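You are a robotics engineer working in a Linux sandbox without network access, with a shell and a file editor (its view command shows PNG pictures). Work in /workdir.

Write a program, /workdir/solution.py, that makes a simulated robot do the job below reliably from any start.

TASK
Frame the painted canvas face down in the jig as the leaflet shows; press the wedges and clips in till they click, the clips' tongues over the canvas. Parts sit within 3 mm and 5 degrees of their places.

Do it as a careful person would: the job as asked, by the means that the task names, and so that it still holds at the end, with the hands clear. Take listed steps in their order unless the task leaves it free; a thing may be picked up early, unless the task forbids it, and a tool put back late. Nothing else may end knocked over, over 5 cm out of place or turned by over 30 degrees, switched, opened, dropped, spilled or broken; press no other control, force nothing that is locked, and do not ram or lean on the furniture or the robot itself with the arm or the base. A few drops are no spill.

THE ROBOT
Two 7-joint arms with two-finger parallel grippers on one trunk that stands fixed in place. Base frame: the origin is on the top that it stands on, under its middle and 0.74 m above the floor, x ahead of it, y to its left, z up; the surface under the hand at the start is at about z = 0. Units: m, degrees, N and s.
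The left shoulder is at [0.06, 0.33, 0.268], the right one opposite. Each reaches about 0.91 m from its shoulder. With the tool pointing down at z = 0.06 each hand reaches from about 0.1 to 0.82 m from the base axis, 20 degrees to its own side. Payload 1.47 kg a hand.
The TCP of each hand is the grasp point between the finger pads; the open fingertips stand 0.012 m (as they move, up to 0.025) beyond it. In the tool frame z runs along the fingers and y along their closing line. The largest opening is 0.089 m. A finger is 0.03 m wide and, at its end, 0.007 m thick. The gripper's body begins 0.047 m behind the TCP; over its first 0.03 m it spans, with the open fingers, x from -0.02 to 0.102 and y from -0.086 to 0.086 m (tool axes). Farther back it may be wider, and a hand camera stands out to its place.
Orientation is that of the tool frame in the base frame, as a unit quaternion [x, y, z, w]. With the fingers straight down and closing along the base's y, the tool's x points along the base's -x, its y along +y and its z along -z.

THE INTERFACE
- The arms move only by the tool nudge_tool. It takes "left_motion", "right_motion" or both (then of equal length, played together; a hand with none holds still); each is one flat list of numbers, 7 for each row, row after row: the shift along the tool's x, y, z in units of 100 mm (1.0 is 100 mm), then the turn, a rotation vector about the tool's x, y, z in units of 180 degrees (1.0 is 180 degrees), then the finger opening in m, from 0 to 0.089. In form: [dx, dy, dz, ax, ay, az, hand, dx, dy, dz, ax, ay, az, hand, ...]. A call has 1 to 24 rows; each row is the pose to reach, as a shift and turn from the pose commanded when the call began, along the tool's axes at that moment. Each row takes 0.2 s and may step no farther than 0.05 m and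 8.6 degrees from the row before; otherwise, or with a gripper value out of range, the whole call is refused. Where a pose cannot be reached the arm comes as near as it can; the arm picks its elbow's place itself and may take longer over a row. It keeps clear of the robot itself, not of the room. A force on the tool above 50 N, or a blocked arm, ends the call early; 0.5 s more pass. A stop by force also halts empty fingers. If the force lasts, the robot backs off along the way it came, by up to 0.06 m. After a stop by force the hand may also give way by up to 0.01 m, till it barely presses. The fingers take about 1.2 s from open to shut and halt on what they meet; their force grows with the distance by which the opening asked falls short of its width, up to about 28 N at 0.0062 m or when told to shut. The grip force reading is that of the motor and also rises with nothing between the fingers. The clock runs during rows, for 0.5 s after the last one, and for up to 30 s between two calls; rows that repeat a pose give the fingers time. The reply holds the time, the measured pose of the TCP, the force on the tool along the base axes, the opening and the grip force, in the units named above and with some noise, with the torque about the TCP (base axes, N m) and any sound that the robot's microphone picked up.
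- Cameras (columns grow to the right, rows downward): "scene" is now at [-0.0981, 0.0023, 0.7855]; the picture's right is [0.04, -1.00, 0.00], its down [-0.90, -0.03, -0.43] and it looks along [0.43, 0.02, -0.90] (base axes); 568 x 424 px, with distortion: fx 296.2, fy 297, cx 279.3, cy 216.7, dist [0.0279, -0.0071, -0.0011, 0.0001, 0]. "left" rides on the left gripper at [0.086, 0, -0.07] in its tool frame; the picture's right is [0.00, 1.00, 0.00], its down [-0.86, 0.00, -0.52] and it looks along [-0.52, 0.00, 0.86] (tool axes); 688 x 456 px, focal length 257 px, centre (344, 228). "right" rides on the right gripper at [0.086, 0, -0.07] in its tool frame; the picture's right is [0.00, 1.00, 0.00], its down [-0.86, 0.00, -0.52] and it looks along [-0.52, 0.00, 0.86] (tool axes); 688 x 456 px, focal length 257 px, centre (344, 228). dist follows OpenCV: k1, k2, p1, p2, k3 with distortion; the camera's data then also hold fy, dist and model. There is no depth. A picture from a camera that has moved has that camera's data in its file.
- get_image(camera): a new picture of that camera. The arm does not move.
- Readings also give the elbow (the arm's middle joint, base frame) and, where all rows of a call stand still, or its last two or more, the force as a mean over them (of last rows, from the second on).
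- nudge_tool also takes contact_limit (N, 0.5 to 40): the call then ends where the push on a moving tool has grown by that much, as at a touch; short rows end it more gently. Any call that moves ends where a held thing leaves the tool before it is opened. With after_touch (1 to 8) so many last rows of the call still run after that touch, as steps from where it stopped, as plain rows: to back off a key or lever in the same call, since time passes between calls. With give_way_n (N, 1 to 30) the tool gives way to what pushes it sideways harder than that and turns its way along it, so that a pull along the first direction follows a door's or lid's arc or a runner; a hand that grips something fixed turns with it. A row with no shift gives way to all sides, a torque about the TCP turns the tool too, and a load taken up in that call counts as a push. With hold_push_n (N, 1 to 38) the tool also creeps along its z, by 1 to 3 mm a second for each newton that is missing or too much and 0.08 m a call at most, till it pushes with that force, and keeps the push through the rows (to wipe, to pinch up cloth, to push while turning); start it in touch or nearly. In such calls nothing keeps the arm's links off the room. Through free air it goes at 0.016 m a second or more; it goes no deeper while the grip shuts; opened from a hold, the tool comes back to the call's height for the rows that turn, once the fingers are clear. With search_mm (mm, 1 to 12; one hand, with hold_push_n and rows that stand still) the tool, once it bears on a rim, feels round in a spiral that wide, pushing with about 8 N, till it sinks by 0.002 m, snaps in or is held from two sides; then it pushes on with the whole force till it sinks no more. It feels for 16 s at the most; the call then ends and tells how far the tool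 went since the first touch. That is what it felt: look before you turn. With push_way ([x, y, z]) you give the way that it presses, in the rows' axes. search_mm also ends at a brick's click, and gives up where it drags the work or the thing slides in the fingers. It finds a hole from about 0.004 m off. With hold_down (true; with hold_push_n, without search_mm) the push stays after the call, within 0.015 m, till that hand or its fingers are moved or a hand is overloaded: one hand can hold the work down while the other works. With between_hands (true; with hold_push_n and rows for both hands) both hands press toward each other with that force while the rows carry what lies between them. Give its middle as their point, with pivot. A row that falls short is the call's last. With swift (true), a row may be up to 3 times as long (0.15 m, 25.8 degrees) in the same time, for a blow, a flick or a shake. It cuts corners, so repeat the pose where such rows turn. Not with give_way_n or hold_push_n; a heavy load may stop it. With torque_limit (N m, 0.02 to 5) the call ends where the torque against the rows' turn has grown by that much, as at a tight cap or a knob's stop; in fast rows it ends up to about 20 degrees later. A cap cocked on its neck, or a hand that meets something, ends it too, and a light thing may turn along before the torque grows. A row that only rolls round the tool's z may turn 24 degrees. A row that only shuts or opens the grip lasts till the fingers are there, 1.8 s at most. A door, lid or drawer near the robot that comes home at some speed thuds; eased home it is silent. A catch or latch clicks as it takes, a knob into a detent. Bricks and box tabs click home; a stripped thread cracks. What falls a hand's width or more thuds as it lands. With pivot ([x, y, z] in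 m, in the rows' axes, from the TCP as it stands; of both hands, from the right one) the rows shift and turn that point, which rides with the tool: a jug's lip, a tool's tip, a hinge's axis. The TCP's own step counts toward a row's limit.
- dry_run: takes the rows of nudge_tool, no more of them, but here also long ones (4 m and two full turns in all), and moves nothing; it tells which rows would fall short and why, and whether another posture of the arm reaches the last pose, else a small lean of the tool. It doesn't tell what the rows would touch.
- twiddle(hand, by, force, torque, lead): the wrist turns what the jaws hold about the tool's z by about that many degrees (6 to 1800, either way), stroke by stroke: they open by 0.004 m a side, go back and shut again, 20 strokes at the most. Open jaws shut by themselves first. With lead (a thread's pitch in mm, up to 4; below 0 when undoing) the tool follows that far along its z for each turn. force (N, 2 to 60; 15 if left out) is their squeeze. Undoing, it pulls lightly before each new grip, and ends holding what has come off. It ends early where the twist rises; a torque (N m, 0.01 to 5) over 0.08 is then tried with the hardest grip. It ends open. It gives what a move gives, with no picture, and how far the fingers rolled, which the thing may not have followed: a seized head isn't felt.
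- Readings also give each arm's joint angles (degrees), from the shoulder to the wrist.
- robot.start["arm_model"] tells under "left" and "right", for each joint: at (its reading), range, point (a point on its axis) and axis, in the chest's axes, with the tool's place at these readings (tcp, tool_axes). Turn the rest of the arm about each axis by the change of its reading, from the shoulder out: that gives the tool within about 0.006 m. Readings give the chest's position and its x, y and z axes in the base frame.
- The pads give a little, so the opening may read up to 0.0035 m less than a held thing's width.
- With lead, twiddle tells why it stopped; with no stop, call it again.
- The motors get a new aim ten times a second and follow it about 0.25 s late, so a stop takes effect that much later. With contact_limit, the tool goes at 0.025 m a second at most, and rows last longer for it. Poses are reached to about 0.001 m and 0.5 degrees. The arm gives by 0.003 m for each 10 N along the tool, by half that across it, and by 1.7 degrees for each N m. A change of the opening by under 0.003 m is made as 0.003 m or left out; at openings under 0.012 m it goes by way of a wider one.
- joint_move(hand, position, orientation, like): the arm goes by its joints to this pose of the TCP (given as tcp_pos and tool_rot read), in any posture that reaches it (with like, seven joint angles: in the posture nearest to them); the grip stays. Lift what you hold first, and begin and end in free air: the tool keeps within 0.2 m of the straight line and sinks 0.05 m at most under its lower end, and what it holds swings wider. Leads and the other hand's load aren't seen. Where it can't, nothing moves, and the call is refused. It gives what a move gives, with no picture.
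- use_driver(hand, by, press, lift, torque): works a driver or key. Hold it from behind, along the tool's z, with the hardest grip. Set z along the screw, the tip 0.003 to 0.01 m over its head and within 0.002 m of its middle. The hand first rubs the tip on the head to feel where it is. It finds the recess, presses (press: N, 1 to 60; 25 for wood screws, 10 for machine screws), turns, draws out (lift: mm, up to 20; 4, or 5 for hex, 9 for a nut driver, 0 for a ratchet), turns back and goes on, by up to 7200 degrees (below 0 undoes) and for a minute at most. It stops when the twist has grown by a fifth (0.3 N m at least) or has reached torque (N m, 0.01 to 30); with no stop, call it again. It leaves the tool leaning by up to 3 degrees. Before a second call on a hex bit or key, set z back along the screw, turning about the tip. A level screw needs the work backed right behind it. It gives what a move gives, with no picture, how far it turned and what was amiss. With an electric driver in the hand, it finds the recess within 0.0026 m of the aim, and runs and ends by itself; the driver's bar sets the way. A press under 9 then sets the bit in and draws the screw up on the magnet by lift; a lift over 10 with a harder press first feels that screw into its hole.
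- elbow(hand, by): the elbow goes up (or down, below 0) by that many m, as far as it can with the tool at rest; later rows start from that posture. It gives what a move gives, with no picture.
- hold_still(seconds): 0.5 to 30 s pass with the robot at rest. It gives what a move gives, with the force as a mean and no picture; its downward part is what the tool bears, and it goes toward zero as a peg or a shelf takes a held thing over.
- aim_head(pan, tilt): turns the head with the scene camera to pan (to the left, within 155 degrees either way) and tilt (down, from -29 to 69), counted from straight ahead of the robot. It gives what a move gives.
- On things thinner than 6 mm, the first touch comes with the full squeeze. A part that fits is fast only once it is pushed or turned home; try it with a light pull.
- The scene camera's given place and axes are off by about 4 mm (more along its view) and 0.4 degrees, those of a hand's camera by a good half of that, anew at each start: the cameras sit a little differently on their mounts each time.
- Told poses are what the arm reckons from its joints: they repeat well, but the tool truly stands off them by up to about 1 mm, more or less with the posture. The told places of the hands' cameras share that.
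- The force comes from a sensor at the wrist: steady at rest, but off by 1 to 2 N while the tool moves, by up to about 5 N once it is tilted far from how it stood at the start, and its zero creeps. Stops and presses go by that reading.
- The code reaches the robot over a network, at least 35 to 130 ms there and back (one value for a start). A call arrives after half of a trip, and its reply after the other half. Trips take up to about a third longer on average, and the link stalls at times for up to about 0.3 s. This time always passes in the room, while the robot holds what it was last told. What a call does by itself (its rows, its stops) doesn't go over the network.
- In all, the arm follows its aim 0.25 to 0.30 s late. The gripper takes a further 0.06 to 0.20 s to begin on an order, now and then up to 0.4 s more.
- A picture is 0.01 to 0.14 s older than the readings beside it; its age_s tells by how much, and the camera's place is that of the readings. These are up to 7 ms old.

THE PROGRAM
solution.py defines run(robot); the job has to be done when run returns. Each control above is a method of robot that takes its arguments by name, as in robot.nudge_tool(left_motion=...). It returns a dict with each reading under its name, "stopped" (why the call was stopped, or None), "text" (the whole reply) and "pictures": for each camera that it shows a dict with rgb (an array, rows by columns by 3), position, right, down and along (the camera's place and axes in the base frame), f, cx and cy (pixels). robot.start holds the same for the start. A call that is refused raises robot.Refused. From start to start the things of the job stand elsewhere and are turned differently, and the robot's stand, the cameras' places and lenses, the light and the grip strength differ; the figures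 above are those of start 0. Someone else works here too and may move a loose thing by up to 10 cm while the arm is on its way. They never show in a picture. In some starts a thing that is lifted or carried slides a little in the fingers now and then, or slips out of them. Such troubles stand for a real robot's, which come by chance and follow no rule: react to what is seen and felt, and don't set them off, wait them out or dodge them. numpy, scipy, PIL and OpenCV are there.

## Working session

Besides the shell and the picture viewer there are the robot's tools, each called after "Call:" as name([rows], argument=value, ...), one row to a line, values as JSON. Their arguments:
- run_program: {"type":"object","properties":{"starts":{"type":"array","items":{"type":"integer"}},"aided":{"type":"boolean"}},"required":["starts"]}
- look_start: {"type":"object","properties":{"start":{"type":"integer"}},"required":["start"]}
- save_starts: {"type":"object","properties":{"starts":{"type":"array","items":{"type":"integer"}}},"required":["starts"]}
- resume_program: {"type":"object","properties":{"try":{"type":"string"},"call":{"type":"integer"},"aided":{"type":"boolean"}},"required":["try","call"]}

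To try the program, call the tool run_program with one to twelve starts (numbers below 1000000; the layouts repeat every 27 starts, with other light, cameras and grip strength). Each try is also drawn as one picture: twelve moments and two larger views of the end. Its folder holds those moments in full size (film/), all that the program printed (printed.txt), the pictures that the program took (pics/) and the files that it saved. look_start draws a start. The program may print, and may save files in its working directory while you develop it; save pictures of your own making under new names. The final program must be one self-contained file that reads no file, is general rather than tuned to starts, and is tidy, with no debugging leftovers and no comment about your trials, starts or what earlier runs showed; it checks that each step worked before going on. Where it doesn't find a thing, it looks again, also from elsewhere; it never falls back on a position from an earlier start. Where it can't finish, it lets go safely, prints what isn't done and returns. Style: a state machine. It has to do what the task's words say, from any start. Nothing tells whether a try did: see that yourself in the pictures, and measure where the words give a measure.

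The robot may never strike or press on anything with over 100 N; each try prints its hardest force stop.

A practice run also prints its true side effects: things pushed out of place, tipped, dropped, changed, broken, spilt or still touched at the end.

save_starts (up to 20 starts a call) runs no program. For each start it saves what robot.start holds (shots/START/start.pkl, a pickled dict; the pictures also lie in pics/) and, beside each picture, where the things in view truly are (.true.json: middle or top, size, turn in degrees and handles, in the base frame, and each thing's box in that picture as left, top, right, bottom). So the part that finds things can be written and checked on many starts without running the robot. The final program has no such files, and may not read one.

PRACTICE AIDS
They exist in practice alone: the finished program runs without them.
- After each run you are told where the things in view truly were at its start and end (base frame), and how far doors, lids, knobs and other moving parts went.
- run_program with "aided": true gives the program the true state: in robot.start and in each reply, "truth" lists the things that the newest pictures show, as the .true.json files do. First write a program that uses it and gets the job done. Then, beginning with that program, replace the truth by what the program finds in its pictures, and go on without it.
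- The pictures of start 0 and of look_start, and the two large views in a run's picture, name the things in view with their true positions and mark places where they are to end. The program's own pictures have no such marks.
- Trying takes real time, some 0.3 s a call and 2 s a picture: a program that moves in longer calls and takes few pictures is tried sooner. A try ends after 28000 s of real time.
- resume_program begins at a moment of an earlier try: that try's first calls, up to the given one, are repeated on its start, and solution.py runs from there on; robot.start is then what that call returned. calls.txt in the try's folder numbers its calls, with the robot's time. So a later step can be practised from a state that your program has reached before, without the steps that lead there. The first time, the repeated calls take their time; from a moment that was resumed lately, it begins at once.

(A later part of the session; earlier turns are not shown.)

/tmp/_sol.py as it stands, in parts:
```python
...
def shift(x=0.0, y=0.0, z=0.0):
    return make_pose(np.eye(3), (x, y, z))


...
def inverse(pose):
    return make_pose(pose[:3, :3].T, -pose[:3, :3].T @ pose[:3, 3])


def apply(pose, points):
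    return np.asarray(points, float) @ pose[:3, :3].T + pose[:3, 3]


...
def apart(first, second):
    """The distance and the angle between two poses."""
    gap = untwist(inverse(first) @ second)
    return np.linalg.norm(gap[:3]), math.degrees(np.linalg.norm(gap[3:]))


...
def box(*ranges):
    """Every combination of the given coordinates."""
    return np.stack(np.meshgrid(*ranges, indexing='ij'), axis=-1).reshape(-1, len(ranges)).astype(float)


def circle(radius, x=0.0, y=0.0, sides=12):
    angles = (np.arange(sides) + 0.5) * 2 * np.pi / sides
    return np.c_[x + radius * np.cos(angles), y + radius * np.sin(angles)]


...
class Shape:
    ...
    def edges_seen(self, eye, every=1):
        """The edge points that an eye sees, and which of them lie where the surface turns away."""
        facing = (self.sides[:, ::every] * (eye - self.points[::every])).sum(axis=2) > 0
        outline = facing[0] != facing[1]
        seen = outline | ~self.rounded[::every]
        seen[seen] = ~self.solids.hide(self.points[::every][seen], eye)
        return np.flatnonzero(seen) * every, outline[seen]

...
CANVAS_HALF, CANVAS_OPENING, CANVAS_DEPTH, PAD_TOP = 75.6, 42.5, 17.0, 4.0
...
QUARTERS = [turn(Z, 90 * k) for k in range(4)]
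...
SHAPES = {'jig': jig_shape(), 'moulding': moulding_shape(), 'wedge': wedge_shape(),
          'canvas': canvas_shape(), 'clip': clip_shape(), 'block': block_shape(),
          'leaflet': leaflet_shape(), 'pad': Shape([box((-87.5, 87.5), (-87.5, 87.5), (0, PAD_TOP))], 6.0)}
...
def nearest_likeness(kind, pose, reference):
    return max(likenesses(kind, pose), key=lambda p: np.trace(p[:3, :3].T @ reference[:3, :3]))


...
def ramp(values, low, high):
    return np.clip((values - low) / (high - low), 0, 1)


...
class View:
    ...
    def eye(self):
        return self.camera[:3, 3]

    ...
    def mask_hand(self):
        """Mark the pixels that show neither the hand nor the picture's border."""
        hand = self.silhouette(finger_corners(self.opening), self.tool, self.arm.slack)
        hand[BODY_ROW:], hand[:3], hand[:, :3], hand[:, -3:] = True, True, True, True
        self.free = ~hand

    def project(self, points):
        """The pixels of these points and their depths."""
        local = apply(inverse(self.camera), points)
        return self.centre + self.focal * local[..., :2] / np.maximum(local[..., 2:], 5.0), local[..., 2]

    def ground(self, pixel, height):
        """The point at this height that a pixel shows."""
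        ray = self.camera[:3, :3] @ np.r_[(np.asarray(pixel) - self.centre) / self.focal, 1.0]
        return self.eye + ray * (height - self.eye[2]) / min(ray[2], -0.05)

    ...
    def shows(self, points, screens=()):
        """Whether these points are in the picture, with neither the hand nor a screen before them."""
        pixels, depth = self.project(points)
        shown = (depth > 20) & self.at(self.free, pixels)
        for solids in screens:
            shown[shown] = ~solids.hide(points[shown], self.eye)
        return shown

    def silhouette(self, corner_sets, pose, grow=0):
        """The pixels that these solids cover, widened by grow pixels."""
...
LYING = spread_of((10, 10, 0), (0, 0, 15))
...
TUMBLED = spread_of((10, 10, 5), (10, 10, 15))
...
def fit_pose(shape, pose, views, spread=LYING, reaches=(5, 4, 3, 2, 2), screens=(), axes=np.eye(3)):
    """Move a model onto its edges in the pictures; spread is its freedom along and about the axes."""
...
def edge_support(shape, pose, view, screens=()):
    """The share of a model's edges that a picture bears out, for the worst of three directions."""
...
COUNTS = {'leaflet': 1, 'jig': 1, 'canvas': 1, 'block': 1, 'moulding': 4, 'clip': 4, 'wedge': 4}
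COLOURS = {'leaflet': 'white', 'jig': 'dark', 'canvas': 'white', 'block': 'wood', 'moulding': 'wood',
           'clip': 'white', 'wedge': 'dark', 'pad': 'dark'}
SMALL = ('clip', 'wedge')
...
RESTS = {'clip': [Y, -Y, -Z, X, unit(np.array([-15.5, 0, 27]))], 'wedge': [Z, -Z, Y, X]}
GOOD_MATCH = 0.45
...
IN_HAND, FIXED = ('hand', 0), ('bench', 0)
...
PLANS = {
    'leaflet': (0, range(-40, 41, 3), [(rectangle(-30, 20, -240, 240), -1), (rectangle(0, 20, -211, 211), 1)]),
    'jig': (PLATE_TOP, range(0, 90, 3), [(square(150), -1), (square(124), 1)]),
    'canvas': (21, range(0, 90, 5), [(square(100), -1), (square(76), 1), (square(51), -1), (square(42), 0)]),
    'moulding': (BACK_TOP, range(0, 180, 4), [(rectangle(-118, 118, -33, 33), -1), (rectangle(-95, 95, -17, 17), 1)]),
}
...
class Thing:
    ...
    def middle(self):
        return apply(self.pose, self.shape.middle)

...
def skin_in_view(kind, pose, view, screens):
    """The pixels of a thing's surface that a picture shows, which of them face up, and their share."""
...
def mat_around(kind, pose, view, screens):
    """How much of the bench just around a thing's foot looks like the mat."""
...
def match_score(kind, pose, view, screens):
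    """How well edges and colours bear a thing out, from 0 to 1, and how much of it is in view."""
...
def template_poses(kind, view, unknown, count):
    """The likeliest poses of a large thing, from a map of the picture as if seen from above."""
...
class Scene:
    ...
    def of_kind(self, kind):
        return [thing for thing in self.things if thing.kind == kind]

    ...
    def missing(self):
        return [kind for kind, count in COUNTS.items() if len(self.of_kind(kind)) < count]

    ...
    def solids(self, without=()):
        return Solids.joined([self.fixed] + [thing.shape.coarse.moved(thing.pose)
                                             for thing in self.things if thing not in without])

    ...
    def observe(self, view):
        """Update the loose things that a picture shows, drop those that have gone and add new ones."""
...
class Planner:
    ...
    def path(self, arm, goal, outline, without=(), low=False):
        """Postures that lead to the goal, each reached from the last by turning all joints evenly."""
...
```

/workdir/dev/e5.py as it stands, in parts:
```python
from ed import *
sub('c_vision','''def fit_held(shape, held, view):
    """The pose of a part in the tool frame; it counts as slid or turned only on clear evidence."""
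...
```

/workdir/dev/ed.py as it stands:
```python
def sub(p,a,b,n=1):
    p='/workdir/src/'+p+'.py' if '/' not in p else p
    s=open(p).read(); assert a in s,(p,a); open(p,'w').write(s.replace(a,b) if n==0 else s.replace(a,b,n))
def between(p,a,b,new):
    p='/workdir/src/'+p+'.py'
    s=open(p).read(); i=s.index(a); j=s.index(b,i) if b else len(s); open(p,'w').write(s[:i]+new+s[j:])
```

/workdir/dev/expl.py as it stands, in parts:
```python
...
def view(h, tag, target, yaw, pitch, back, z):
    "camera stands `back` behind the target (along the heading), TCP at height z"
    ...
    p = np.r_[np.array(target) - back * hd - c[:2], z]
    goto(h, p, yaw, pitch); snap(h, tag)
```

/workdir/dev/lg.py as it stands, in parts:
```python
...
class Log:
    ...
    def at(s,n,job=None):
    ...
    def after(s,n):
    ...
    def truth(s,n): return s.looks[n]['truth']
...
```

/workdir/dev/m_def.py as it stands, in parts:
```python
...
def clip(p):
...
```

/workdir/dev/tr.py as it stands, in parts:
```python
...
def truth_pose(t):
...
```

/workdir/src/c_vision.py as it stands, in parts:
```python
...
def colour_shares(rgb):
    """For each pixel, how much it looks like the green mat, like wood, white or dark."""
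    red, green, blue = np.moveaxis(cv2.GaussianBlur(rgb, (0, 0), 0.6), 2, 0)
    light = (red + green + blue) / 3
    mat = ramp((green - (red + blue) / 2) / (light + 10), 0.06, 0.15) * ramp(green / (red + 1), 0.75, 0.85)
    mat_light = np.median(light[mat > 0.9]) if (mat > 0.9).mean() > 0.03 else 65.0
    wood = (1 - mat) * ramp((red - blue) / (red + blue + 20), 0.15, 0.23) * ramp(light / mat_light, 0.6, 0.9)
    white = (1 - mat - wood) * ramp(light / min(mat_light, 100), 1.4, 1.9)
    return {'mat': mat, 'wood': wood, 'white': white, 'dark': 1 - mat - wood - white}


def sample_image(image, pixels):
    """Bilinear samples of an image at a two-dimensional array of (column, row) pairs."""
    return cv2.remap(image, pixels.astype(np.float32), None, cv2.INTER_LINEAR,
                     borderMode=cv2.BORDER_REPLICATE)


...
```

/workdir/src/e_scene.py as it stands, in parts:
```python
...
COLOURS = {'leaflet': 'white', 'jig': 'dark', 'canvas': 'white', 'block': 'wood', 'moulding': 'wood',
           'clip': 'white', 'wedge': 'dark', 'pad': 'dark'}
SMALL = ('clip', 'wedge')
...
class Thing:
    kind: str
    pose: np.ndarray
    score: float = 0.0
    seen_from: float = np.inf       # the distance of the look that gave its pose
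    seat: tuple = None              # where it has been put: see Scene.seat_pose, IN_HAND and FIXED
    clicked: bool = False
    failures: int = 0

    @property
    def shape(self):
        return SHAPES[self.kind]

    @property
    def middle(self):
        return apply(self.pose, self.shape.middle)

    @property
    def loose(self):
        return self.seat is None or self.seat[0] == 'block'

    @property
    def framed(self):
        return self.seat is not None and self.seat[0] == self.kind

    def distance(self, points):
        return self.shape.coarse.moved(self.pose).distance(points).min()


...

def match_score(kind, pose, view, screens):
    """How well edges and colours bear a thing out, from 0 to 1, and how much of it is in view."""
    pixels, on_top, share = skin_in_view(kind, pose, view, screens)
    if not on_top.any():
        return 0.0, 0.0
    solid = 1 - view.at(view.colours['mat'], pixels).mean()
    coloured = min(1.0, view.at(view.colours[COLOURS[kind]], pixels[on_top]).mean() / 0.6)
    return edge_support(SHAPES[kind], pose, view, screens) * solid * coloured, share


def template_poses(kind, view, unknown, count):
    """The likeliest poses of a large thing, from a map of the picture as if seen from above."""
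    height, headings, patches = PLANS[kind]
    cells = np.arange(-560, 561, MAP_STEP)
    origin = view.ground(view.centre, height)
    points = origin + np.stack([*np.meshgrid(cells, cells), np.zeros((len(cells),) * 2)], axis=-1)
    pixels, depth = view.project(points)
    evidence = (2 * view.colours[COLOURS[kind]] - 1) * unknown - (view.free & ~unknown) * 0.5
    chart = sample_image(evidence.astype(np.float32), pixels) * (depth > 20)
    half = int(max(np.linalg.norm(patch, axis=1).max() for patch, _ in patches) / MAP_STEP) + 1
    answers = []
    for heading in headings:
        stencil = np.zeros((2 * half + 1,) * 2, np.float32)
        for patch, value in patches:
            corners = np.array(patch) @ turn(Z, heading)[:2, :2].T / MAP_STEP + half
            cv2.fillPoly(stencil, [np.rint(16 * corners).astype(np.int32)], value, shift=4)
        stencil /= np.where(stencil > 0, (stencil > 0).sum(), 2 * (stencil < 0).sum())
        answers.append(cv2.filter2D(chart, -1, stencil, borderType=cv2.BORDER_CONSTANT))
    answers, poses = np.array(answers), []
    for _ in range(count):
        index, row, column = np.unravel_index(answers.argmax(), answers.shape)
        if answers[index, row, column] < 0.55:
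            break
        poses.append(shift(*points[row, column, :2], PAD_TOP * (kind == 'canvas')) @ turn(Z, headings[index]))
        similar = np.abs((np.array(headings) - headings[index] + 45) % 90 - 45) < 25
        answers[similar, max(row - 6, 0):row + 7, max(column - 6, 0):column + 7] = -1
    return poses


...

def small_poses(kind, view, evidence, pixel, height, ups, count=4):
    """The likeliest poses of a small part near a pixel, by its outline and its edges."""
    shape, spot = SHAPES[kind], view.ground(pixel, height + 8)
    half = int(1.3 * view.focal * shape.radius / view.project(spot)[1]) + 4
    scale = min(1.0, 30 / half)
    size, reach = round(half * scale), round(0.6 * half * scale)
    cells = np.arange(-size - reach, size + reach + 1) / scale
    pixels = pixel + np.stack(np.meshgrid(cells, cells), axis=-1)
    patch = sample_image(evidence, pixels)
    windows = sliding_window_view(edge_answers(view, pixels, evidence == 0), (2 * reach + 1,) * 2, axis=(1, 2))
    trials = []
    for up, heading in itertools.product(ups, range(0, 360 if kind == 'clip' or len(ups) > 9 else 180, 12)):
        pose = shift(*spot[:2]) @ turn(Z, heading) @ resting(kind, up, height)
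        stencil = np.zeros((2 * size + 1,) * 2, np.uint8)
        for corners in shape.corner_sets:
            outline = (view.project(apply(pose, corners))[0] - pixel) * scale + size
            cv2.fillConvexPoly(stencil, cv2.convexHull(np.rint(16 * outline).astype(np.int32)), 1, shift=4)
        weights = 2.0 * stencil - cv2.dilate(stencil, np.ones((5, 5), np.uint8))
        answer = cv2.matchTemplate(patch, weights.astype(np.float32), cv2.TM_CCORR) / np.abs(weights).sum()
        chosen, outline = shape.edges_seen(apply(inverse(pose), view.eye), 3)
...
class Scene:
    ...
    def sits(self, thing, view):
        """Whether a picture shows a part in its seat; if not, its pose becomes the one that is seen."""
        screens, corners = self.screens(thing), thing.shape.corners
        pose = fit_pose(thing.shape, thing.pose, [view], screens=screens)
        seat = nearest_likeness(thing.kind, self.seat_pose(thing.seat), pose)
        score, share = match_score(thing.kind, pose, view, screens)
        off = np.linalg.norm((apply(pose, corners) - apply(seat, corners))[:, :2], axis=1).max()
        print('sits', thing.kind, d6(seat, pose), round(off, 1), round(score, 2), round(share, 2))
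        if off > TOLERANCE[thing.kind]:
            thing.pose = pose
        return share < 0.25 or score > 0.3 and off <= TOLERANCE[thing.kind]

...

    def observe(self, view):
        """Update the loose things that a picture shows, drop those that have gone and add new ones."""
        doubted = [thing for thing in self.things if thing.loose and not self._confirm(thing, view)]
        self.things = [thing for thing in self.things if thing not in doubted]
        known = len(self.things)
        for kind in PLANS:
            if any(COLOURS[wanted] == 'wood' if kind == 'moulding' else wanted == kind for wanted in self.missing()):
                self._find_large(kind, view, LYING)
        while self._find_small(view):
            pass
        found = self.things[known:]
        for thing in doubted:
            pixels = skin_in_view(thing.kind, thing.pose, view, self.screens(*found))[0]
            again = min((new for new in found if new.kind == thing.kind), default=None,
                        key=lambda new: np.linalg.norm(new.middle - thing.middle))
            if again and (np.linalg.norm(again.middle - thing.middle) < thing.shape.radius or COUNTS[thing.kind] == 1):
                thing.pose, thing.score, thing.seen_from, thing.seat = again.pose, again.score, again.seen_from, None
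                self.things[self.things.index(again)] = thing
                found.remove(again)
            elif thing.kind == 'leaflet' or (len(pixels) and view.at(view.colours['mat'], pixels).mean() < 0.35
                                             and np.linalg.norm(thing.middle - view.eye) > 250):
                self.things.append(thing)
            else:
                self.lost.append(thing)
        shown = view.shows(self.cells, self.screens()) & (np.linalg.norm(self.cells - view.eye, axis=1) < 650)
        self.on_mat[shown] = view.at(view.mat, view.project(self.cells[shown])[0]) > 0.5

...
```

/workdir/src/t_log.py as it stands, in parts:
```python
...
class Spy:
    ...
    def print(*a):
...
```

View /workdir/pics/m1.png

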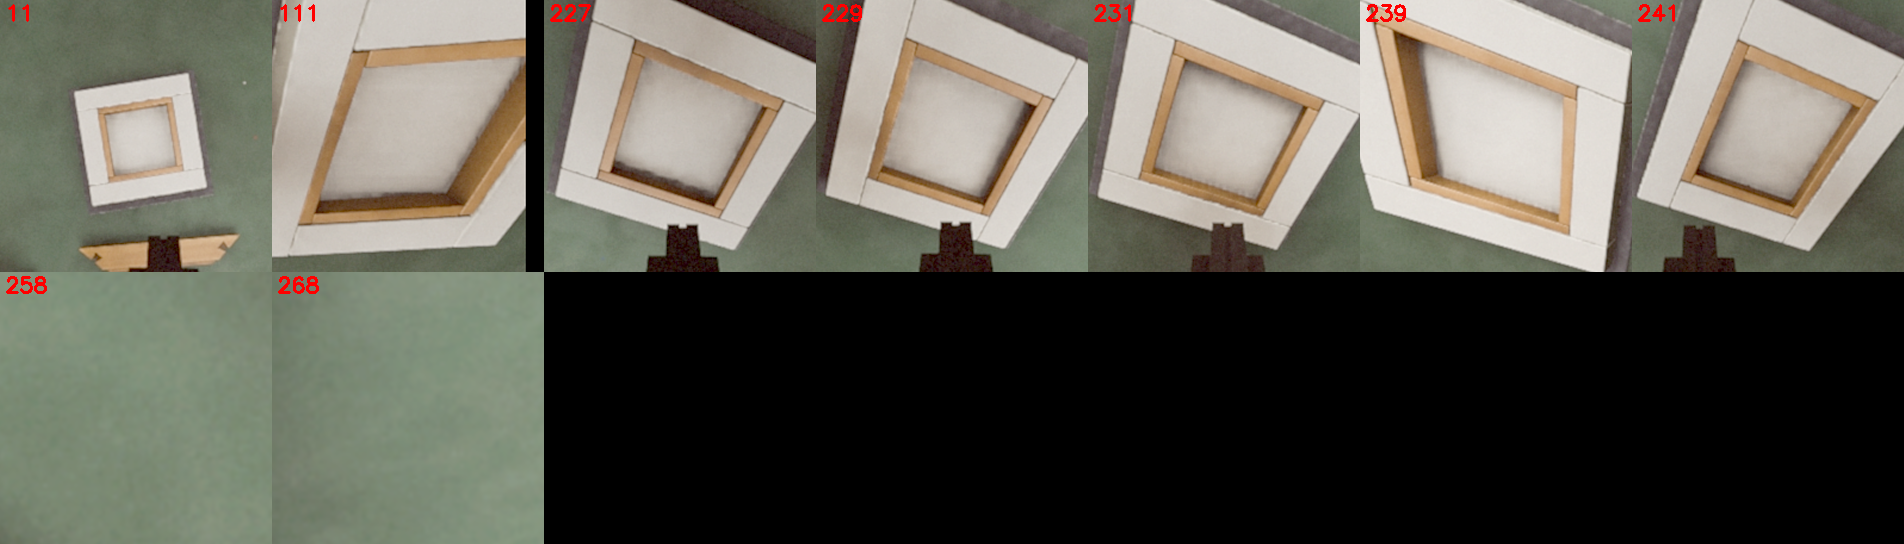

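```bash
cd /workdir/dev; cp -r ../src ../src_v2; python3 - <<'E'
from ed import *
# ---- vision
between('c_vision','''    return {'mat': mat''','def sample_image','''    usual = cv2.medianBlur(cv2.resize(light, None, fx=0.2, fy=0.2).clip(0, 255).astype(np.uint8), 21)
    relative = light / (cv2.resize(usual, light.shape[::-1]) + 1.0)
    return {'mat': mat, 'wood': wood, 'white': white, 'dark': 1 - mat - wood - white,
            'lighter': np.maximum(white, ramp(relative, 0.9, 1.15)), 'darker': ramp(relative, 1.1, 0.85)}


''')
sub('c_vision','like wood, white or dark."""','like wood, white or dark, and how it stands out."""')
sub('e_scene',"'clip': 'white', 'wedge': 'dark', 'pad': 'dark'}","'clip': 'lighter', 'wedge': 'darker', 'pad': 'dark'}")
sub('e_scene','''    failures: int = 0
''','''    failures: int = 0
    perched: bool = False           # whether it lies on something else than the mat, perhaps aslant
''')
between('e_scene','def match_score(','def template_poses(','''def match_score(kind, pose, view, screens):
    """How well edges bear a thing out, from 0 to 1, how well its colour does, and how much is in view."""
    pixels, on_top, share = skin_in_view(kind, pose, view, screens)
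    if not on_top.any():
        return 0.0, 0.0, 0.0
    solid = 1 - view.at(view.colours['mat'], pixels).mean()
    coloured = min(1.0, view.at(view.colours[COLOURS[kind]], pixels[on_top]).mean() / 0.6)
    return edge_support(SHAPES[kind], pose, view, screens) * solid, coloured, share


''')
sub('e_scene','score, share = match_score(thing.kind, pose, view, screens)\n        off','score, _, share = match_score(thing.kind, pose, view, screens)\n        off')
between('e_scene','    def observe(',None,'''    def observe(self, view, wanted=None, sought=None):
        """Update the loose things that a picture shows, drop those that have gone and add new ones.

        The wanted thing stays only if the picture bears it out. A missing part of the sought kind
        is also looked for on top of other things.
        """
        doubted = [thing for thing in self.things if thing.loose and self._in_doubt(thing, view)]
        self.things = [thing for thing in self.things if thing not in doubted]
        known = len(self.things)
        for kind in PLANS:
            if any(COLOURS[other] == 'wood' if kind == 'moulding' else other == kind for other in self.missing()):
                self._find_large(kind, view)
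        while self._find_small(view):
            pass
        found = self.things[known:]
        for thing in doubted:
            self._settle(thing, view, found, thing is wanted)
        if sought in self.missing():
            (self._find_perched if sought in SMALL else self._find_large)(sought, view, TUMBLED)
        shown = view.shows(self.cells, self.screens()) & (np.linalg.norm(self.cells - view.eye, axis=1) < 650)
        self.on_mat[shown] = view.at(view.mat, view.project(self.cells[shown])[0]) > 0.5

    def _in_doubt(self, thing, view):
        """Whether a thing is sought anew: as it is not where it was, or is small and now seen from nearer."""
        distance = np.linalg.norm(thing.middle - view.eye)
        share = skin_in_view(thing.kind, thing.pose, view, self.screens(thing))[2]
        if distance > 600 or share < 0.4:
            return False
        if thing.kind in SMALL and not thing.seat and share > 0.7 and distance / share < 0.8 * thing.seen_from:
            return True
        return self._track(thing, view, self.screens(thing)) < GOOD_MATCH

    def _track(self, thing, view, screens):
        """Fit a thing near its known pose and give the score; a good fit from near enough is kept."""
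        distance = np.linalg.norm(thing.middle - view.eye)
        wide = int(np.clip(1200 / distance, 3, 9))
        pose = fit_pose(thing.shape, thing.pose, [view], TUMBLED if thing.perched else LYING, (wide, wide, 3, 2, 2), screens)
        score, _, share = match_score(thing.kind, pose, view, screens)
        if score >= GOOD_MATCH and (distance < 1.2 * share * thing.seen_from or apart(pose, thing.pose)[0] > distance / 80):
            thing.pose, thing.score, thing.seen_from = pose, score, distance / share
        return score

    def _settle(self, thing, view, found, strict):
        """Decide whether a doubted thing is one of those just found, is as it was, or has gone."""
        rivals = [new for new in found if new.distance(thing.middle[None]) < 4 or new.kind == thing.kind
                  and (np.linalg.norm(new.middle - thing.middle) < thing.shape.radius or COUNTS[new.kind] == 1)]
        rival = min(rivals, key=lambda new: np.linalg.norm(new.middle - thing.middle), default=None)
        screens = self.screens(rival)
        pixels = skin_in_view(thing.kind, thing.pose, view, screens)[0]
        score = self._track(thing, view, screens)
        if rival:
            found.remove(rival)
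            if rival.score > score and rival.kind != thing.kind:
                return self.lost.append(thing)
            if rival.score > score:
                vars(thing).update(vars(rival), failures=thing.failures)
            self.things.remove(rival)
        elif score < GOOD_MATCH and thing.kind != 'leaflet' and (
                strict or view.at(view.colours['mat'], pixels).sum() >= 0.4 * len(pixels)):
            return self.lost.append(thing)
        return self.things.append(thing)

    def _unknown(self, view, grow, kinds=SHAPES):
        """The pixels that no known thing of these kinds accounts for."""
        unknown = view.free & ~view.silhouette(self.posts, np.eye(4))
        for thing in self.things:
            if thing.kind in kinds:
                unknown &= ~view.silhouette(thing.shape.corner_sets, thing.pose, grow)
        return unknown

    def _best(self, trials, view, reaches, spread):
        """Fit each (kind, pose) and keep the best as a new thing, if the picture bears it out."""
        screens, found = self.screens(), []
        for kind, pose in trials:
            shape = SHAPES[kind]
            pose = fit_pose(shape, pose, [view], spread, reaches, screens)
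            score, coloured, share = match_score(kind, pose, view, screens)
            if (score * coloured > GOOD_MATCH and share > (0.3 if kind == 'leaflet' else 0.55)
                    and mat_around(kind, pose, view, screens) > 0.45
                    and (kind not in SMALL or screens[0].distance(apply(pose, shape.points[::5])).min() > -2.5)):
                found.append(Thing(kind, pose, score * coloured, perched=spread is TUMBLED))
                found[-1].seen_from = np.linalg.norm(found[-1].middle - view.eye) / share
        best = max(found, key=lambda thing: thing.score - 0.15 * (thing.kind == 'wedge' and thing.pose[2, 2] < 0.9),
                   default=None)
        if best:
            self.things.append(best)
        return best

    def _lift(self, points):
        """How far these points have to rise to be clear of all things."""
        lifts = np.arange(0, 50, 1.0)
        sunk = self.solids().distance(points + lifts[:, None, None] * Z).min(axis=1) < -0.5
        return lifts[sunk].max() + 1 if sunk.any() else 0.0

    def _find_large(self, kind, view, spread=LYING):
        alike = [other for other in SHAPES if COLOURS[other] == COLOURS[kind]] + ['canvas', 'leaflet']
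        unknown = self._unknown(view, 1, alike)
        for pose in template_poses(kind, view, unknown, 2 * COUNTS[kind] + 3):
            pixels = skin_in_view(kind, pose, view, ())[0]
            if len(pixels) and view.at(unknown, pixels).mean() > 0.6:
                trials = [(kind, pose)]
                if kind == 'moulding':
                    trials = [('block', pose)] + [(kind, pose @ half @ shift(along, -17))
                                                  for half in QUARTERS[::2] for along in (-8, 8)]
                if spread is TUMBLED:
                    ray = (view.eye - pose[:3, 3]) / view.eye[2]
                    trials = [(kind, shift(*share * ray * self._lift(apply(pose, SHAPES[kind].skin[::9]))) @ pose)
                              for kind, pose in trials for share in (0, 0.5, 1)]
                reaches = (12, 10, 8, 5, 4, 3, 2) if kind == 'leaflet' or spread is TUMBLED else (6, 5, 4, 3, 2)
                found = self._best(trials, view, reaches, spread)
                if found and kind == 'canvas' and not self.of_kind('pad'):
                    self.things.append(Thing('pad', shift(z=-PAD_TOP) @ found.pose, seat=FIXED))
                if found:
                    unknown = self._unknown(view, 1, alike)

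    def _find_small(self, view):
        """Try each blob on the mat that no known thing accounts for; tells whether one may hold a further part."""
        evidence, more = ((1 - 2 * view.mat) * self._unknown(view, 2)).astype(np.float32), False
        for pixel, blob, area in blobs(view, evidence > 0):
            lighter = view.colours['lighter'][blob].mean()
            trials = [(kind, pose) for kind, likely in (('clip', lighter > 0.08), ('wedge', lighter < 0.25)) if likely
                      for pose in small_poses(kind, view, evidence, pixel, 0.0)]
            found = self._best(trials, view, (3, 3, 2, 2), LYING)
            if found:
                left = blob & ~view.silhouette(found.shape.corner_sets, found.pose, 2)
                more |= 70 < area * left.sum() / blob.sum() < 0.8 * area
        return more

    def _find_perched(self, kind, view, spread):
        """Look for a small part on top of other things, where a picture has edges that they don't have."""
        unknown = self._unknown(view, 2, ('leaflet', *SMALL)).astype(np.uint8)
        for thing in self.things:
            points = apply(thing.pose, thing.shape.points[thing.shape.edges_seen(apply(inverse(thing.pose), view.eye))[0]])
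            for pixel in view.project(points[view.shows(points, self.screens(thing))])[0]:
                cv2.circle(unknown, np.rint(pixel).astype(int), 4, 0, -1)
        evidence = ((1 - 2 * view.plain) * unknown).astype(np.float32)
        marks = cv2.morphologyEx((evidence > 0).astype(np.uint8), cv2.MORPH_OPEN, np.ones((4, 4), np.uint8))
        for pixel, _, _ in blobs(view, cv2.morphologyEx(marks, cv2.MORPH_CLOSE, np.ones((11, 11), np.uint8))):
            if kind in self.missing():
                spot = view.ground(pixel, 8 + self._lift(view.ground(pixel, 25)[None] * (1, 1, 0)))
                heights = {self._lift((spot * (1, 1, 0) + offset)[None]) for offset in box((-8, 0, 8), (-8, 0, 8), (0.6,))}
                trials = [(kind, pose) for height in heights for pose in small_poses(kind, view, evidence, pixel, height)]
                self._best(trials, view, (4, 3, 3, 2, 2), spread)
''')
sub('e_scene','''def small_poses(kind, view, evidence, pixel, height, ups, count=4):''','''def blobs(view, marked):
    """The middle pixel, mask and area of each patch of marked pixels that may be a small part."""
    marked = cv2.morphologyEx(marked.astype(np.uint8), cv2.MORPH_OPEN, np.ones((3, 3), np.uint8))
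    _, labels, stats, centres = cv2.connectedComponentsWithStats(marked)
    for label in range(1, len(centres)):
        spot = view.ground(centres[label], 8)
        area = stats[label, cv2.CC_STAT_AREA] * (view.project(spot)[1] / view.focal) ** 2
        if 70 < area < 2500 and np.linalg.norm(spot - view.eye) < 600:
            yield centres[label], labels == label, area


def small_poses(kind, view, evidence, pixel, height, count=4):''')
sub('e_scene',"itertools.product(ups, range(0, 360 if kind == 'clip' or len(ups) > 9 else 180, 12))","itertools.product(RESTS[kind], range(0, 360, 12))")
E
cat > bench.py <<'E'
from lg import *
import multiprocessing as mp
np.set_printoptions(precision=1,suppress=True,linewidth=190)
def one(r):
    L=Log(r);out=[];T0={}
    for i,n in enumerate(L.looks):
        if n<45 and L.looks[n]['state']!='survey' or i%STEP or L.looks[n]['state'] in('sight','grasp'): continue
        k=L.after(max(n,47));j,v=L.at(n,k);sc=k.scene
        if not sc.one('jig'): continue
        v.mask_hand()
        sc.things=[t for t in sc.things if t.kind not in SMALL or t.seat]
        if any(t.seat==IN_HAND for t in sc.things): continue
        known=len(sc.things);t0=time.time()
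        while sc._find_small(v): pass
        dt=time.time()-t0;new=sc.things[known:];sc.things=sc.things[:known]
        for t in L.truth(n) or []:
            if t['name'] not in('corner wedge','canvas clip') or t['centre'][2]>.0125: continue
            kind=t['name'].split()[1];c=np.array(t['centre'])*1000
            near=[x for x in new if np.linalg.norm((x.middle-c)[:2])<14];d=np.linalg.norm(c-v.eye)
            for x in near: new.remove(x)
            vis=v.shows(c+box((-15,15),(-15,15),(0,)),sc.screens()).all() and d<520
            if near:
                x=near[0];ok=x.kind==kind and (abs(x.pose[2,1])>.9 if kind=='clip' else x.pose[2,2]>.9 and apart(nearest_likeness(kind,x.pose,truth_pose(t)[1]),truth_pose(t)[1])[1]<15)
                out.append((r,n,kind,'ok' if ok else 'wrong',c,d,x.score,(x.kind,x.pose),dt))
            elif vis: out.append((r,n,kind,'miss',c,d,0,None,dt))
        for x in new: out.append((r,n,x.kind,'extra',x.middle,np.linalg.norm(x.middle-v.eye),x.score,(x.kind,x.pose),dt))
    return out
STEP=int(sys.argv[1])
if __name__=='__main__':
    R=sum(mp.Pool(2).map(one,[os.path.basename(d) for p in sys.argv[2:] for d in sorted(glob.glob('/workdir/runs/'+p))],1),[])
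    pickle.dump(R,open('bench.pkl','wb'))
    for kind in SMALL:
        for lo,hi in((0,200),(200,350),(350,700)):
            S=[x for x in R if x[2]==kind and lo<x[5]<=hi]
            print(kind,lo,{w:sum(x[3]==w for x in S) for w in('ok','wrong','miss','extra')},'ok scores',np.percentile([100*x[6] for x in S if x[3]=='ok'] or [0],(5,25,50)),'extra',np.sort([100*x[6] for x in S if x[3]=='extra'])[::-1][:8])
    print('time',np.mean([x[-1] for x in R]))
E
time python3 bench.py 2 '024*'
```

```text
clip 0 {'ok': 38, 'wrong': 11, 'miss': 0, 'extra': 5} ok scores [54.5 64.  70.6] extra [86.5 79.8 68.9 68.5 66.9]
clip 200 {'ok': 67, 'wrong': 4, 'miss': 0, 'extra': 0} ok scores [50.4 59.8 67.2] extra []
clip 350 {'ok': 68, 'wrong': 2, 'miss': 1, 'extra': 0} ok scores [50.5 62.1 67.2] extra []
wedge 0 {'ok': 28, 'wrong': 2, 'miss': 0, 'extra': 1} ok scores [51.1 75.8 82.5] extra [45.8]
wedge 200 {'ok': 24, 'wrong': 1, 'miss': 0, 'extra': 0} ok scores [61.1 65.9 68.7] extra []
wedge 350 {'ok': 41, 'wrong': 8, 'miss': 1, 'extra': 7} ok scores [50.1 56.8 65. ] extra [56.  51.5 51.2 48.5 48.5 47.6 45.3]
time 0.8335196616965976
real	1m1.122s
user	1m59.392s
sys	0m0.365s
```

```bash
cd /workdir; ls; wc -l src/*; cat src/a_geom.py src/b_shapes.py
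```

```text
dev
pics
runs
shots
solution.py
src
src_v1
src_v2
start0
   211 src/a_geom.py
   135 src/b_shapes.py
   275 src/c_vision.py
   150 src/d_arm.py
   477 src/e_scene.py
   291 src/f_plan.py
   427 src/g_job.py
     5 src/h_run.py
    84 src/t_log.py
    37 src/t_survey.py
     1 src/t_x.py
    34 src/t_y.py
  2127 total
"""Frame the painted canvas face down in the jig: mouldings, wedges, canvas, clips.

Lengths are in mm, angles in degrees unless noted, and poses are 4x4 matrices in the base frame.
Everything is found with the two hand cameras, by fitting the edges of solid models to their
pictures. The job itself is the state machine in the class Job, at the end of the file.
"""
import contextlib
import heapq
import itertools
import math
from dataclasses import dataclass

import cv2
import numpy as np
from numpy.lib.stride_tricks import sliding_window_view
from scipy.spatial import ConvexHull
from scipy.spatial.transform import Rotation

X, Y, Z = np.eye(3)


class Trouble(Exception):
    """A step did not go as planned; the job lets go, looks again and tries anew."""


# ------------------------------------------------------------------ rigid motions

def make_pose(rotation, position):
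    pose = np.eye(4)
    pose[:3, :3], pose[:3, 3] = rotation, position
    return pose


def shift(x=0.0, y=0.0, z=0.0):
    return make_pose(np.eye(3), (x, y, z))


def turn(axis, degrees):
    return twist(np.r_[0.0, 0.0, 0.0, np.asarray(axis, float) * math.radians(degrees)])


def twist(six):
    """The pose given by a shift and a rotation vector in radians."""
    return make_pose(cv2.Rodrigues(np.array(six[3:], float))[0], six[:3])


def untwist(pose):
    return np.r_[pose[:3, 3], Rotation.from_matrix(pose[:3, :3]).as_rotvec()]


def inverse(pose):
    return make_pose(pose[:3, :3].T, -pose[:3, :3].T @ pose[:3, 3])


def apply(pose, points):
    return np.asarray(points, float) @ pose[:3, :3].T + pose[:3, 3]


def apply_many(poses, points):
    return points @ poses[:, :3, :3].transpose(0, 2, 1) + poses[:, None, :3, 3]


def unit(vectors):
    return vectors / np.maximum(np.linalg.norm(vectors, axis=-1, keepdims=True), 1e-12)


def align(source, target):
    """The shortest turn that takes one unit vector to another."""
    axis = np.cross(source, target)
    if np.linalg.norm(axis) < 1e-9:
        axis = np.cross(source, Y if abs(source[1]) < 0.9 else X)
    return turn(unit(axis), math.degrees(math.acos(np.clip(source @ target, -1.0, 1.0))))


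def mean_pose(poses):
    """The mean of poses that lie close together."""
    return poses[0] @ twist(np.mean([untwist(inverse(poses[0]) @ pose) for pose in poses], axis=0))


def apart(first, second):
    """The distance and the angle between two poses."""
    gap = untwist(inverse(first) @ second)
    return np.linalg.norm(gap[:3]), math.degrees(np.linalg.norm(gap[3:]))


# ------------------------------------------------------------------ convex solids

def prism(outline, bottom, top, top_outline=None):
    top_outline = outline if top_outline is None else top_outline
    return np.array([(*p, bottom) for p in outline] + [(*p, top) for p in top_outline], float)


def box(*ranges):
    """Every combination of the given coordinates."""
    return np.stack(np.meshgrid(*ranges, indexing='ij'), axis=-1).reshape(-1, len(ranges)).astype(float)


def circle(radius, x=0.0, y=0.0, sides=12):
    angles = (np.arange(sides) + 0.5) * 2 * np.pi / sides
    return np.c_[x + radius * np.cos(angles), y + radius * np.sin(angles)]


def loop(outline, z):
    """The segments of a closed level line."""
    corners = np.c_[np.asarray(outline, float), np.full(len(outline), z)]
    return list(zip(corners, np.roll(corners, -1, axis=0)))


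class Solids:
    """Convex solids, kept as one list of bounding planes and the place where each solid begins."""

    def __init__(self, faces):
        self.faces = list(faces)
        self.planes = np.concatenate(self.faces)
        self.starts = np.cumsum([0] + [len(planes) for planes in self.faces[:-1]])

    @classmethod
    def around(cls, corner_sets):
        return cls(np.unique(ConvexHull(c).equations.round(6) + 0.0, axis=0) for c in corner_sets)

    @classmethod
    def joined(cls, groups):
        return cls(planes for group in groups for planes in group.faces)

    def moved(self, pose):
        back = inverse(pose)
        return Solids(planes @ back for planes in self.faces)

    def distance(self, points):
        """A lower bound for each point's distance from the solids, negative inside them."""
        heights = self.planes[:, :3] @ points.reshape(-1, 3).T + self.planes[:, 3:]
        return np.maximum.reduceat(heights, self.starts).min(axis=0).reshape(points.shape[:-1])

    def hide(self, points, eye, skin=0.03):
        """Whether a solid, shrunk by skin, lies between each point and the eye."""
        depth = -(self.planes[:, :3] @ points.T + self.planes[:, 3:] + skin)
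        slope = self.planes[:, :3] @ (eye - points).T
        share = depth / np.where(np.abs(slope) < 1e-9, 1e-9, slope)
        enter = np.maximum.reduceat(np.where(slope <= -1e-9, share, 0.0), self.starts)
        leave = np.minimum.reduceat(np.where(slope > -1e-9, share, 1.0), self.starts)
        return (np.minimum(leave, 1.0) > np.maximum(enter, 0.0)).any(axis=0)


class Shape:
    """A union of convex solids with sample points along its edges and over its faces."""

    def __init__(self, corner_sets, step, lines=(), coarse=None):
        self.corner_sets = [np.asarray(corners, float) for corners in corner_sets]
        self.corners, self.step, self.lines = np.concatenate(self.corner_sets), step, lines
        self.middle = (self.corners.min(axis=0) + self.corners.max(axis=0)) / 2
        self.radius = np.linalg.norm(self.corners - self.middle, axis=1).max()
        self.solids = Solids.around(self.corner_sets)
        self.coarse = self.solids if coarse is None else Solids.around(coarse)
        hulls = [ConvexHull(corners) for corners in self.corner_sets]
        self._sample_edges(hulls, lines, step)
        self._sample_faces(hulls, 1.5 * step)

    def squeezed(self, pose, share):
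        """This shape at a pose, squeezed along y to a share of its width."""
        corner_sets, lines = ([apply(pose, points) * (1, share, 1) for points in group]
                              for group in (self.corner_sets, self.lines))
        return Shape(corner_sets, self.step, lines)

    def edges_seen(self, eye, every=1):
        """The edge points that an eye sees, and which of them lie where the surface turns away."""
        facing = (self.sides[:, ::every] * (eye - self.points[::every])).sum(axis=2) > 0
        outline = facing[0] != facing[1]
        seen = outline | ~self.rounded[::every]
        seen[seen] = ~self.solids.hide(self.points[::every][seen], eye)
        return np.flatnonzero(seen) * every, outline[seen]

    def _sample_edges(self, hulls, lines, step):
        edges = [(a, b, np.zeros(3), np.zeros(3)) for a, b in lines]
        for hull in hulls:
            normals = hull.equations[:, :3]
            for i, neighbours in enumerate(hull.neighbors):
                for j in neighbours:
                    if j > i and normals[i] @ normals[j] < 0.9999:
                        a, b = hull.points[np.intersect1d(hull.simplices[i], hull.simplices[j])]
                        edges.append((a, b, normals[i], normals[j]))
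        rows = []
        for a, b, first, second in edges:
            length = np.linalg.norm(b - a)
            count = max(int(length / step), int(length > 0.7))
            rows += [(a + (b - a) * (k + 0.5) / count, (b - a) / length, first, second)
                     for k in range(count)]
        points, tangents, first, second = np.array(rows).transpose(1, 0, 2)
        # Where solids only join, exactly half or all of a small ring around the edge is inside.
        u = unit(np.cross(tangents, (0.31, 0.53, 0.79)))
        v = np.cross(tangents, u)
        ring = np.array([points + 0.1 * (c * u + s * v) for c, s in circle(1.0, sides=36)])
        inside = (self.solids.distance(ring) < 0).sum(axis=0)
        real = ((np.abs(inside - 18) > 1) & (inside < 35)) | ~first.any(axis=1)
        self.points, self.tangents = points[real], tangents[real]
        self.sides = np.stack([first[real], second[real]])
        self.rounded = (self.sides[0] * self.sides[1]).sum(axis=1) > 0.8

    def _sample_faces(self, hulls, step):
        random = np.random.default_rng(0)
        points, normals = [], []
        for hull in hulls:
            for triangle, plane in zip(hull.points[hull.simplices], hull.equations):
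                area = np.linalg.norm(np.cross(*(triangle[1:] - triangle[0]))) / 2
                count = int(area / step ** 2 + random.random())
                points.append(random.dirichlet(np.ones(3), count) @ triangle)
                normals.append(np.tile(plane[:3], (count, 1)))
        points, normals = np.concatenate(points), np.concatenate(normals)
        outside = self.solids.distance(points + 0.1 * normals) > 0
        self.skin, self.skin_normals = points[outside], normals[outside]


# ------------------------------------------------------------------ the things of the job

PLATE_TOP, STOP_TOP = 12.0, 19.1
FRAME_HALF, BACK_WIDTH, BACK_TOP, LIP_TOP = 107.0, 30.0, 17.25, 7.0
POCKET_ALONG, POCKET_FLOOR, HOLE_INSET = 25.5, 7.3, 15.0
WEDGE_HEIGHT, PIN_LENGTH, CLIP_TOP = 15.0, 8.0, 12.0
CANVAS_HALF, CANVAS_OPENING, CANVAS_DEPTH, PAD_TOP = 75.6, 42.5, 17.0, 4.0
BLOCK_TOP, BLOCK_HOLES = 14.0, (-77.5, -26.0, 26.0, 77.5)
QUARTERS = [turn(Z, 90 * k) for k in range(4)]


def jig_shape():
    """A plate with two stops on each side; the origin is under its middle."""
    plate = box((-123.6, 123.6), (-123.6, 123.6), (0, PLATE_TOP))
    section = [(107.4, PLATE_TOP), (120.5, PLATE_TOP), (120.5, STOP_TOP), (109, STOP_TOP), (107.4, 16.3)]
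    stops = [apply(quarter, [(x, side * y, z) for x, z in section for y in (50, 99.7)])
             for quarter in QUARTERS for side in (-1, 1)]
    return Shape([plate] + stops, 4.0)


def moulding_shape():
    """Back up and rebate toward +y; the origin is under the middle of the outer edge."""
    def mitred(width):
        return [(s * (FRAME_HALF - y), y) for s in (-1, 1) for y in (0, width)]

    def from_corner(along, deep):
        return np.array([FRAME_HALF - (along + deep) / 2 ** 0.5, (along - deep) / 2 ** 0.5])

    near_neck, far_neck = (from_corner(POCKET_ALONG + s * 3.25, 0) for s in (-1, 1))
    near_end, far_end = (from_corner(POCKET_ALONG + s * 6.2, 11.25) for s in (-1, 1))
    foot, inner, mirror = np.array([near_end[0], 0]), mitred(BACK_WIDTH)[3], np.array([-1, 1])
    tip = np.array([(FRAME_HALF, 0), near_neck, near_end, foot])
    bands = [np.array([foot, near_end, far_end]), np.array([far_end, far_neck, inner])]
    tops = [tip, tip * mirror] + [np.r_[band, band * mirror] for band in bands]
    lower = [prism(mitred(37), 0, LIP_TOP), prism(mitred(BACK_WIDTH), LIP_TOP, POCKET_FLOOR)]
    return Shape(lower + [prism(top, POCKET_FLOOR, BACK_TOP) for top in tops], 2.0,
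                 lines=loop(circle(3.3, 0, HOLE_INSET, 16), BACK_TOP),
                 coarse=[lower[0], prism(mitred(BACK_WIDTH), LIP_TOP, BACK_TOP)])


def wedge_shape():
    """A bow tie along x with a bevelled foot; the origin is under its waist."""
    outline = np.array([(0, -2.9), (0, 2.9), (10.85, -5.8), (10.85, 5.8)])
    foot = np.array([(0, -1.9), (0, 1.9), (9.8, -4.5), (9.8, 4.5)])
    half = np.r_[prism(outline, 2.7, WEDGE_HEIGHT), np.c_[foot, np.zeros(4)]]
    halves = [half, half * (-1, 1, 1)]
    return Shape(halves, 1.0, coarse=[np.concatenate(halves)])


def canvas_shape():
    """Face down; the origin is in the middle of the painted face."""
    outer, inner = CANVAS_HALF, CANVAS_OPENING
    bar = prism([(outer, -outer), (outer, outer), (inner, inner), (inner, -inner)], 4.5, CANVAS_DEPTH)
    return Shape([box((-outer, outer), (-outer, outer), (0, 4.5))] + [apply(q, bar) for q in QUARTERS],
                 3.0, lines=loop(circle(50.3 * 2 ** 0.5, sides=4), CANVAS_DEPTH))


def clip_shape():
    """Tongue along +x and pin down; the origin is at the root of the pin."""
    body, tongue = box((-8, 8), (-8, 8), (0, CLIP_TOP)), box((8, 28), (-8, 8), (7.5, 10.4))
    pin = np.r_[prism(circle(2.3), -6, 0), prism(circle(1.0), -PIN_LENGTH, -6)]
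    return Shape([body, tongue, pin], 1.0, coarse=[body, tongue, box((-2, 2), (-2, 2), (-PIN_LENGTH, 0))])


def block_shape():
    """A bar along x with four holes that hold clips upright."""
    holes = [line for x in BLOCK_HOLES for line in loop(circle(3.8, x, sides=16), BLOCK_TOP)]
    return Shape([box((-99.4, 99.4), (-19.5, 19.5), (0, BLOCK_TOP))], 3.0, lines=holes)


def leaflet_shape():
    """A board that leans back toward +x on a prop; the origin is in the middle of its foot."""
    board = [(x + thick, y, z) for x, z in ((0, 0), (147, 264)) for y in (-211, 211) for thick in (0, 3)]
    return Shape([board], 10.0, coarse=[board + [(200, y, 0) for y in (-211, 211)]])


SHAPES = {'jig': jig_shape(), 'moulding': moulding_shape(), 'wedge': wedge_shape(),
          'canvas': canvas_shape(), 'clip': clip_shape(), 'block': block_shape(),
          'leaflet': leaflet_shape(), 'pad': Shape([box((-87.5, 87.5), (-87.5, 87.5), (0, PAD_TOP))], 6.0)}
SYMMETRIES = {'jig': QUARTERS, 'canvas': QUARTERS, 'pad': QUARTERS,
              'wedge': QUARTERS[::2], 'block': QUARTERS[::2]}


def likenesses(kind, pose):
    """All poses in which a thing of this kind looks the same as in the given one."""
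    return [pose @ symmetry for symmetry in SYMMETRIES.get(kind, QUARTERS[:1])]


def nearest_likeness(kind, pose, reference):
    return max(likenesses(kind, pose), key=lambda p: np.trace(p[:3, :3].T @ reference[:3, :3]))


# ------------------------------------------------------------------ the hand, in the tool frame

WIDEST, FINGER_HALF, FINGER_THICK, PAD_LENGTH = 89.0, 15.0, 7.3, 37.0


def tip_reach(opening):
    """How far the fingertips stand beyond the TCP; the fingers swing on parallel links."""
    return math.sqrt(55.0 ** 2 - (opening / 2 - 9.0) ** 2) - 30.0


def finger_corners(opening):
    """The tip, pad, knuckle and links of both fingers, each as the corners of a convex solid."""
    gap, tip, wide = opening / 2, tip_reach(opening), (-FINGER_HALF, FINGER_HALF)
    pieces = [box(wide, (gap, gap + FINGER_THICK), (tip - 18, tip)),
              box(wide, (gap, gap + 12), (tip - PAD_LENGTH, tip - 17)),
              box((-12, 12), (gap + 2, gap + 17), (tip - 50, tip - PAD_LENGTH)),
              np.r_[box((-12, 12), (gap + 2, gap + 17), (tip - 48,)),
                    box((-12, 12), (12, 62 + gap / 4), (-53, -70))]]
    return [piece * (1, side, 1) for piece in pieces for side in (-1, 1)]


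def grid_over(corners, step):
    """Points over the faces of the box that holds these corners."""
    low, high = corners.min(axis=0), corners.max(axis=0)
    points = box(*[np.linspace(a, b, int((b - a) / step) + 2) for a, b in zip(low, high)])
    return points[((points == low) | (points == high)).any(axis=1)]


HAND_BODY = np.concatenate([grid_over(box((-20, 102), (-48, 48), (-77, -47)), 25),
                            grid_over(box((-38, 104), (-48, 48), (-150, -77)), 35),
                            grid_over(box((-38, 38), (-64, 64), (-140, -77)), 35),
                            grid_over(box((-57, -38), (-19, 19), (-140, -81)), 20)])


def hand_points(opening, step):
    """Points over the whole hand, at most step apart on the fingertips."""
    pieces = finger_corners(opening)
    links = [piece[:4] + share * (piece[4::2] - piece[:4]) for piece in pieces[6:] for share in (0.5, 1)]
    return np.concatenate([grid_over(piece, step) for piece in pieces[:2]]
                          + [grid_over(piece, 2.5 * step) for piece in pieces[2:6]]
                          + pieces[6:] + links + [HAND_BODY])
```

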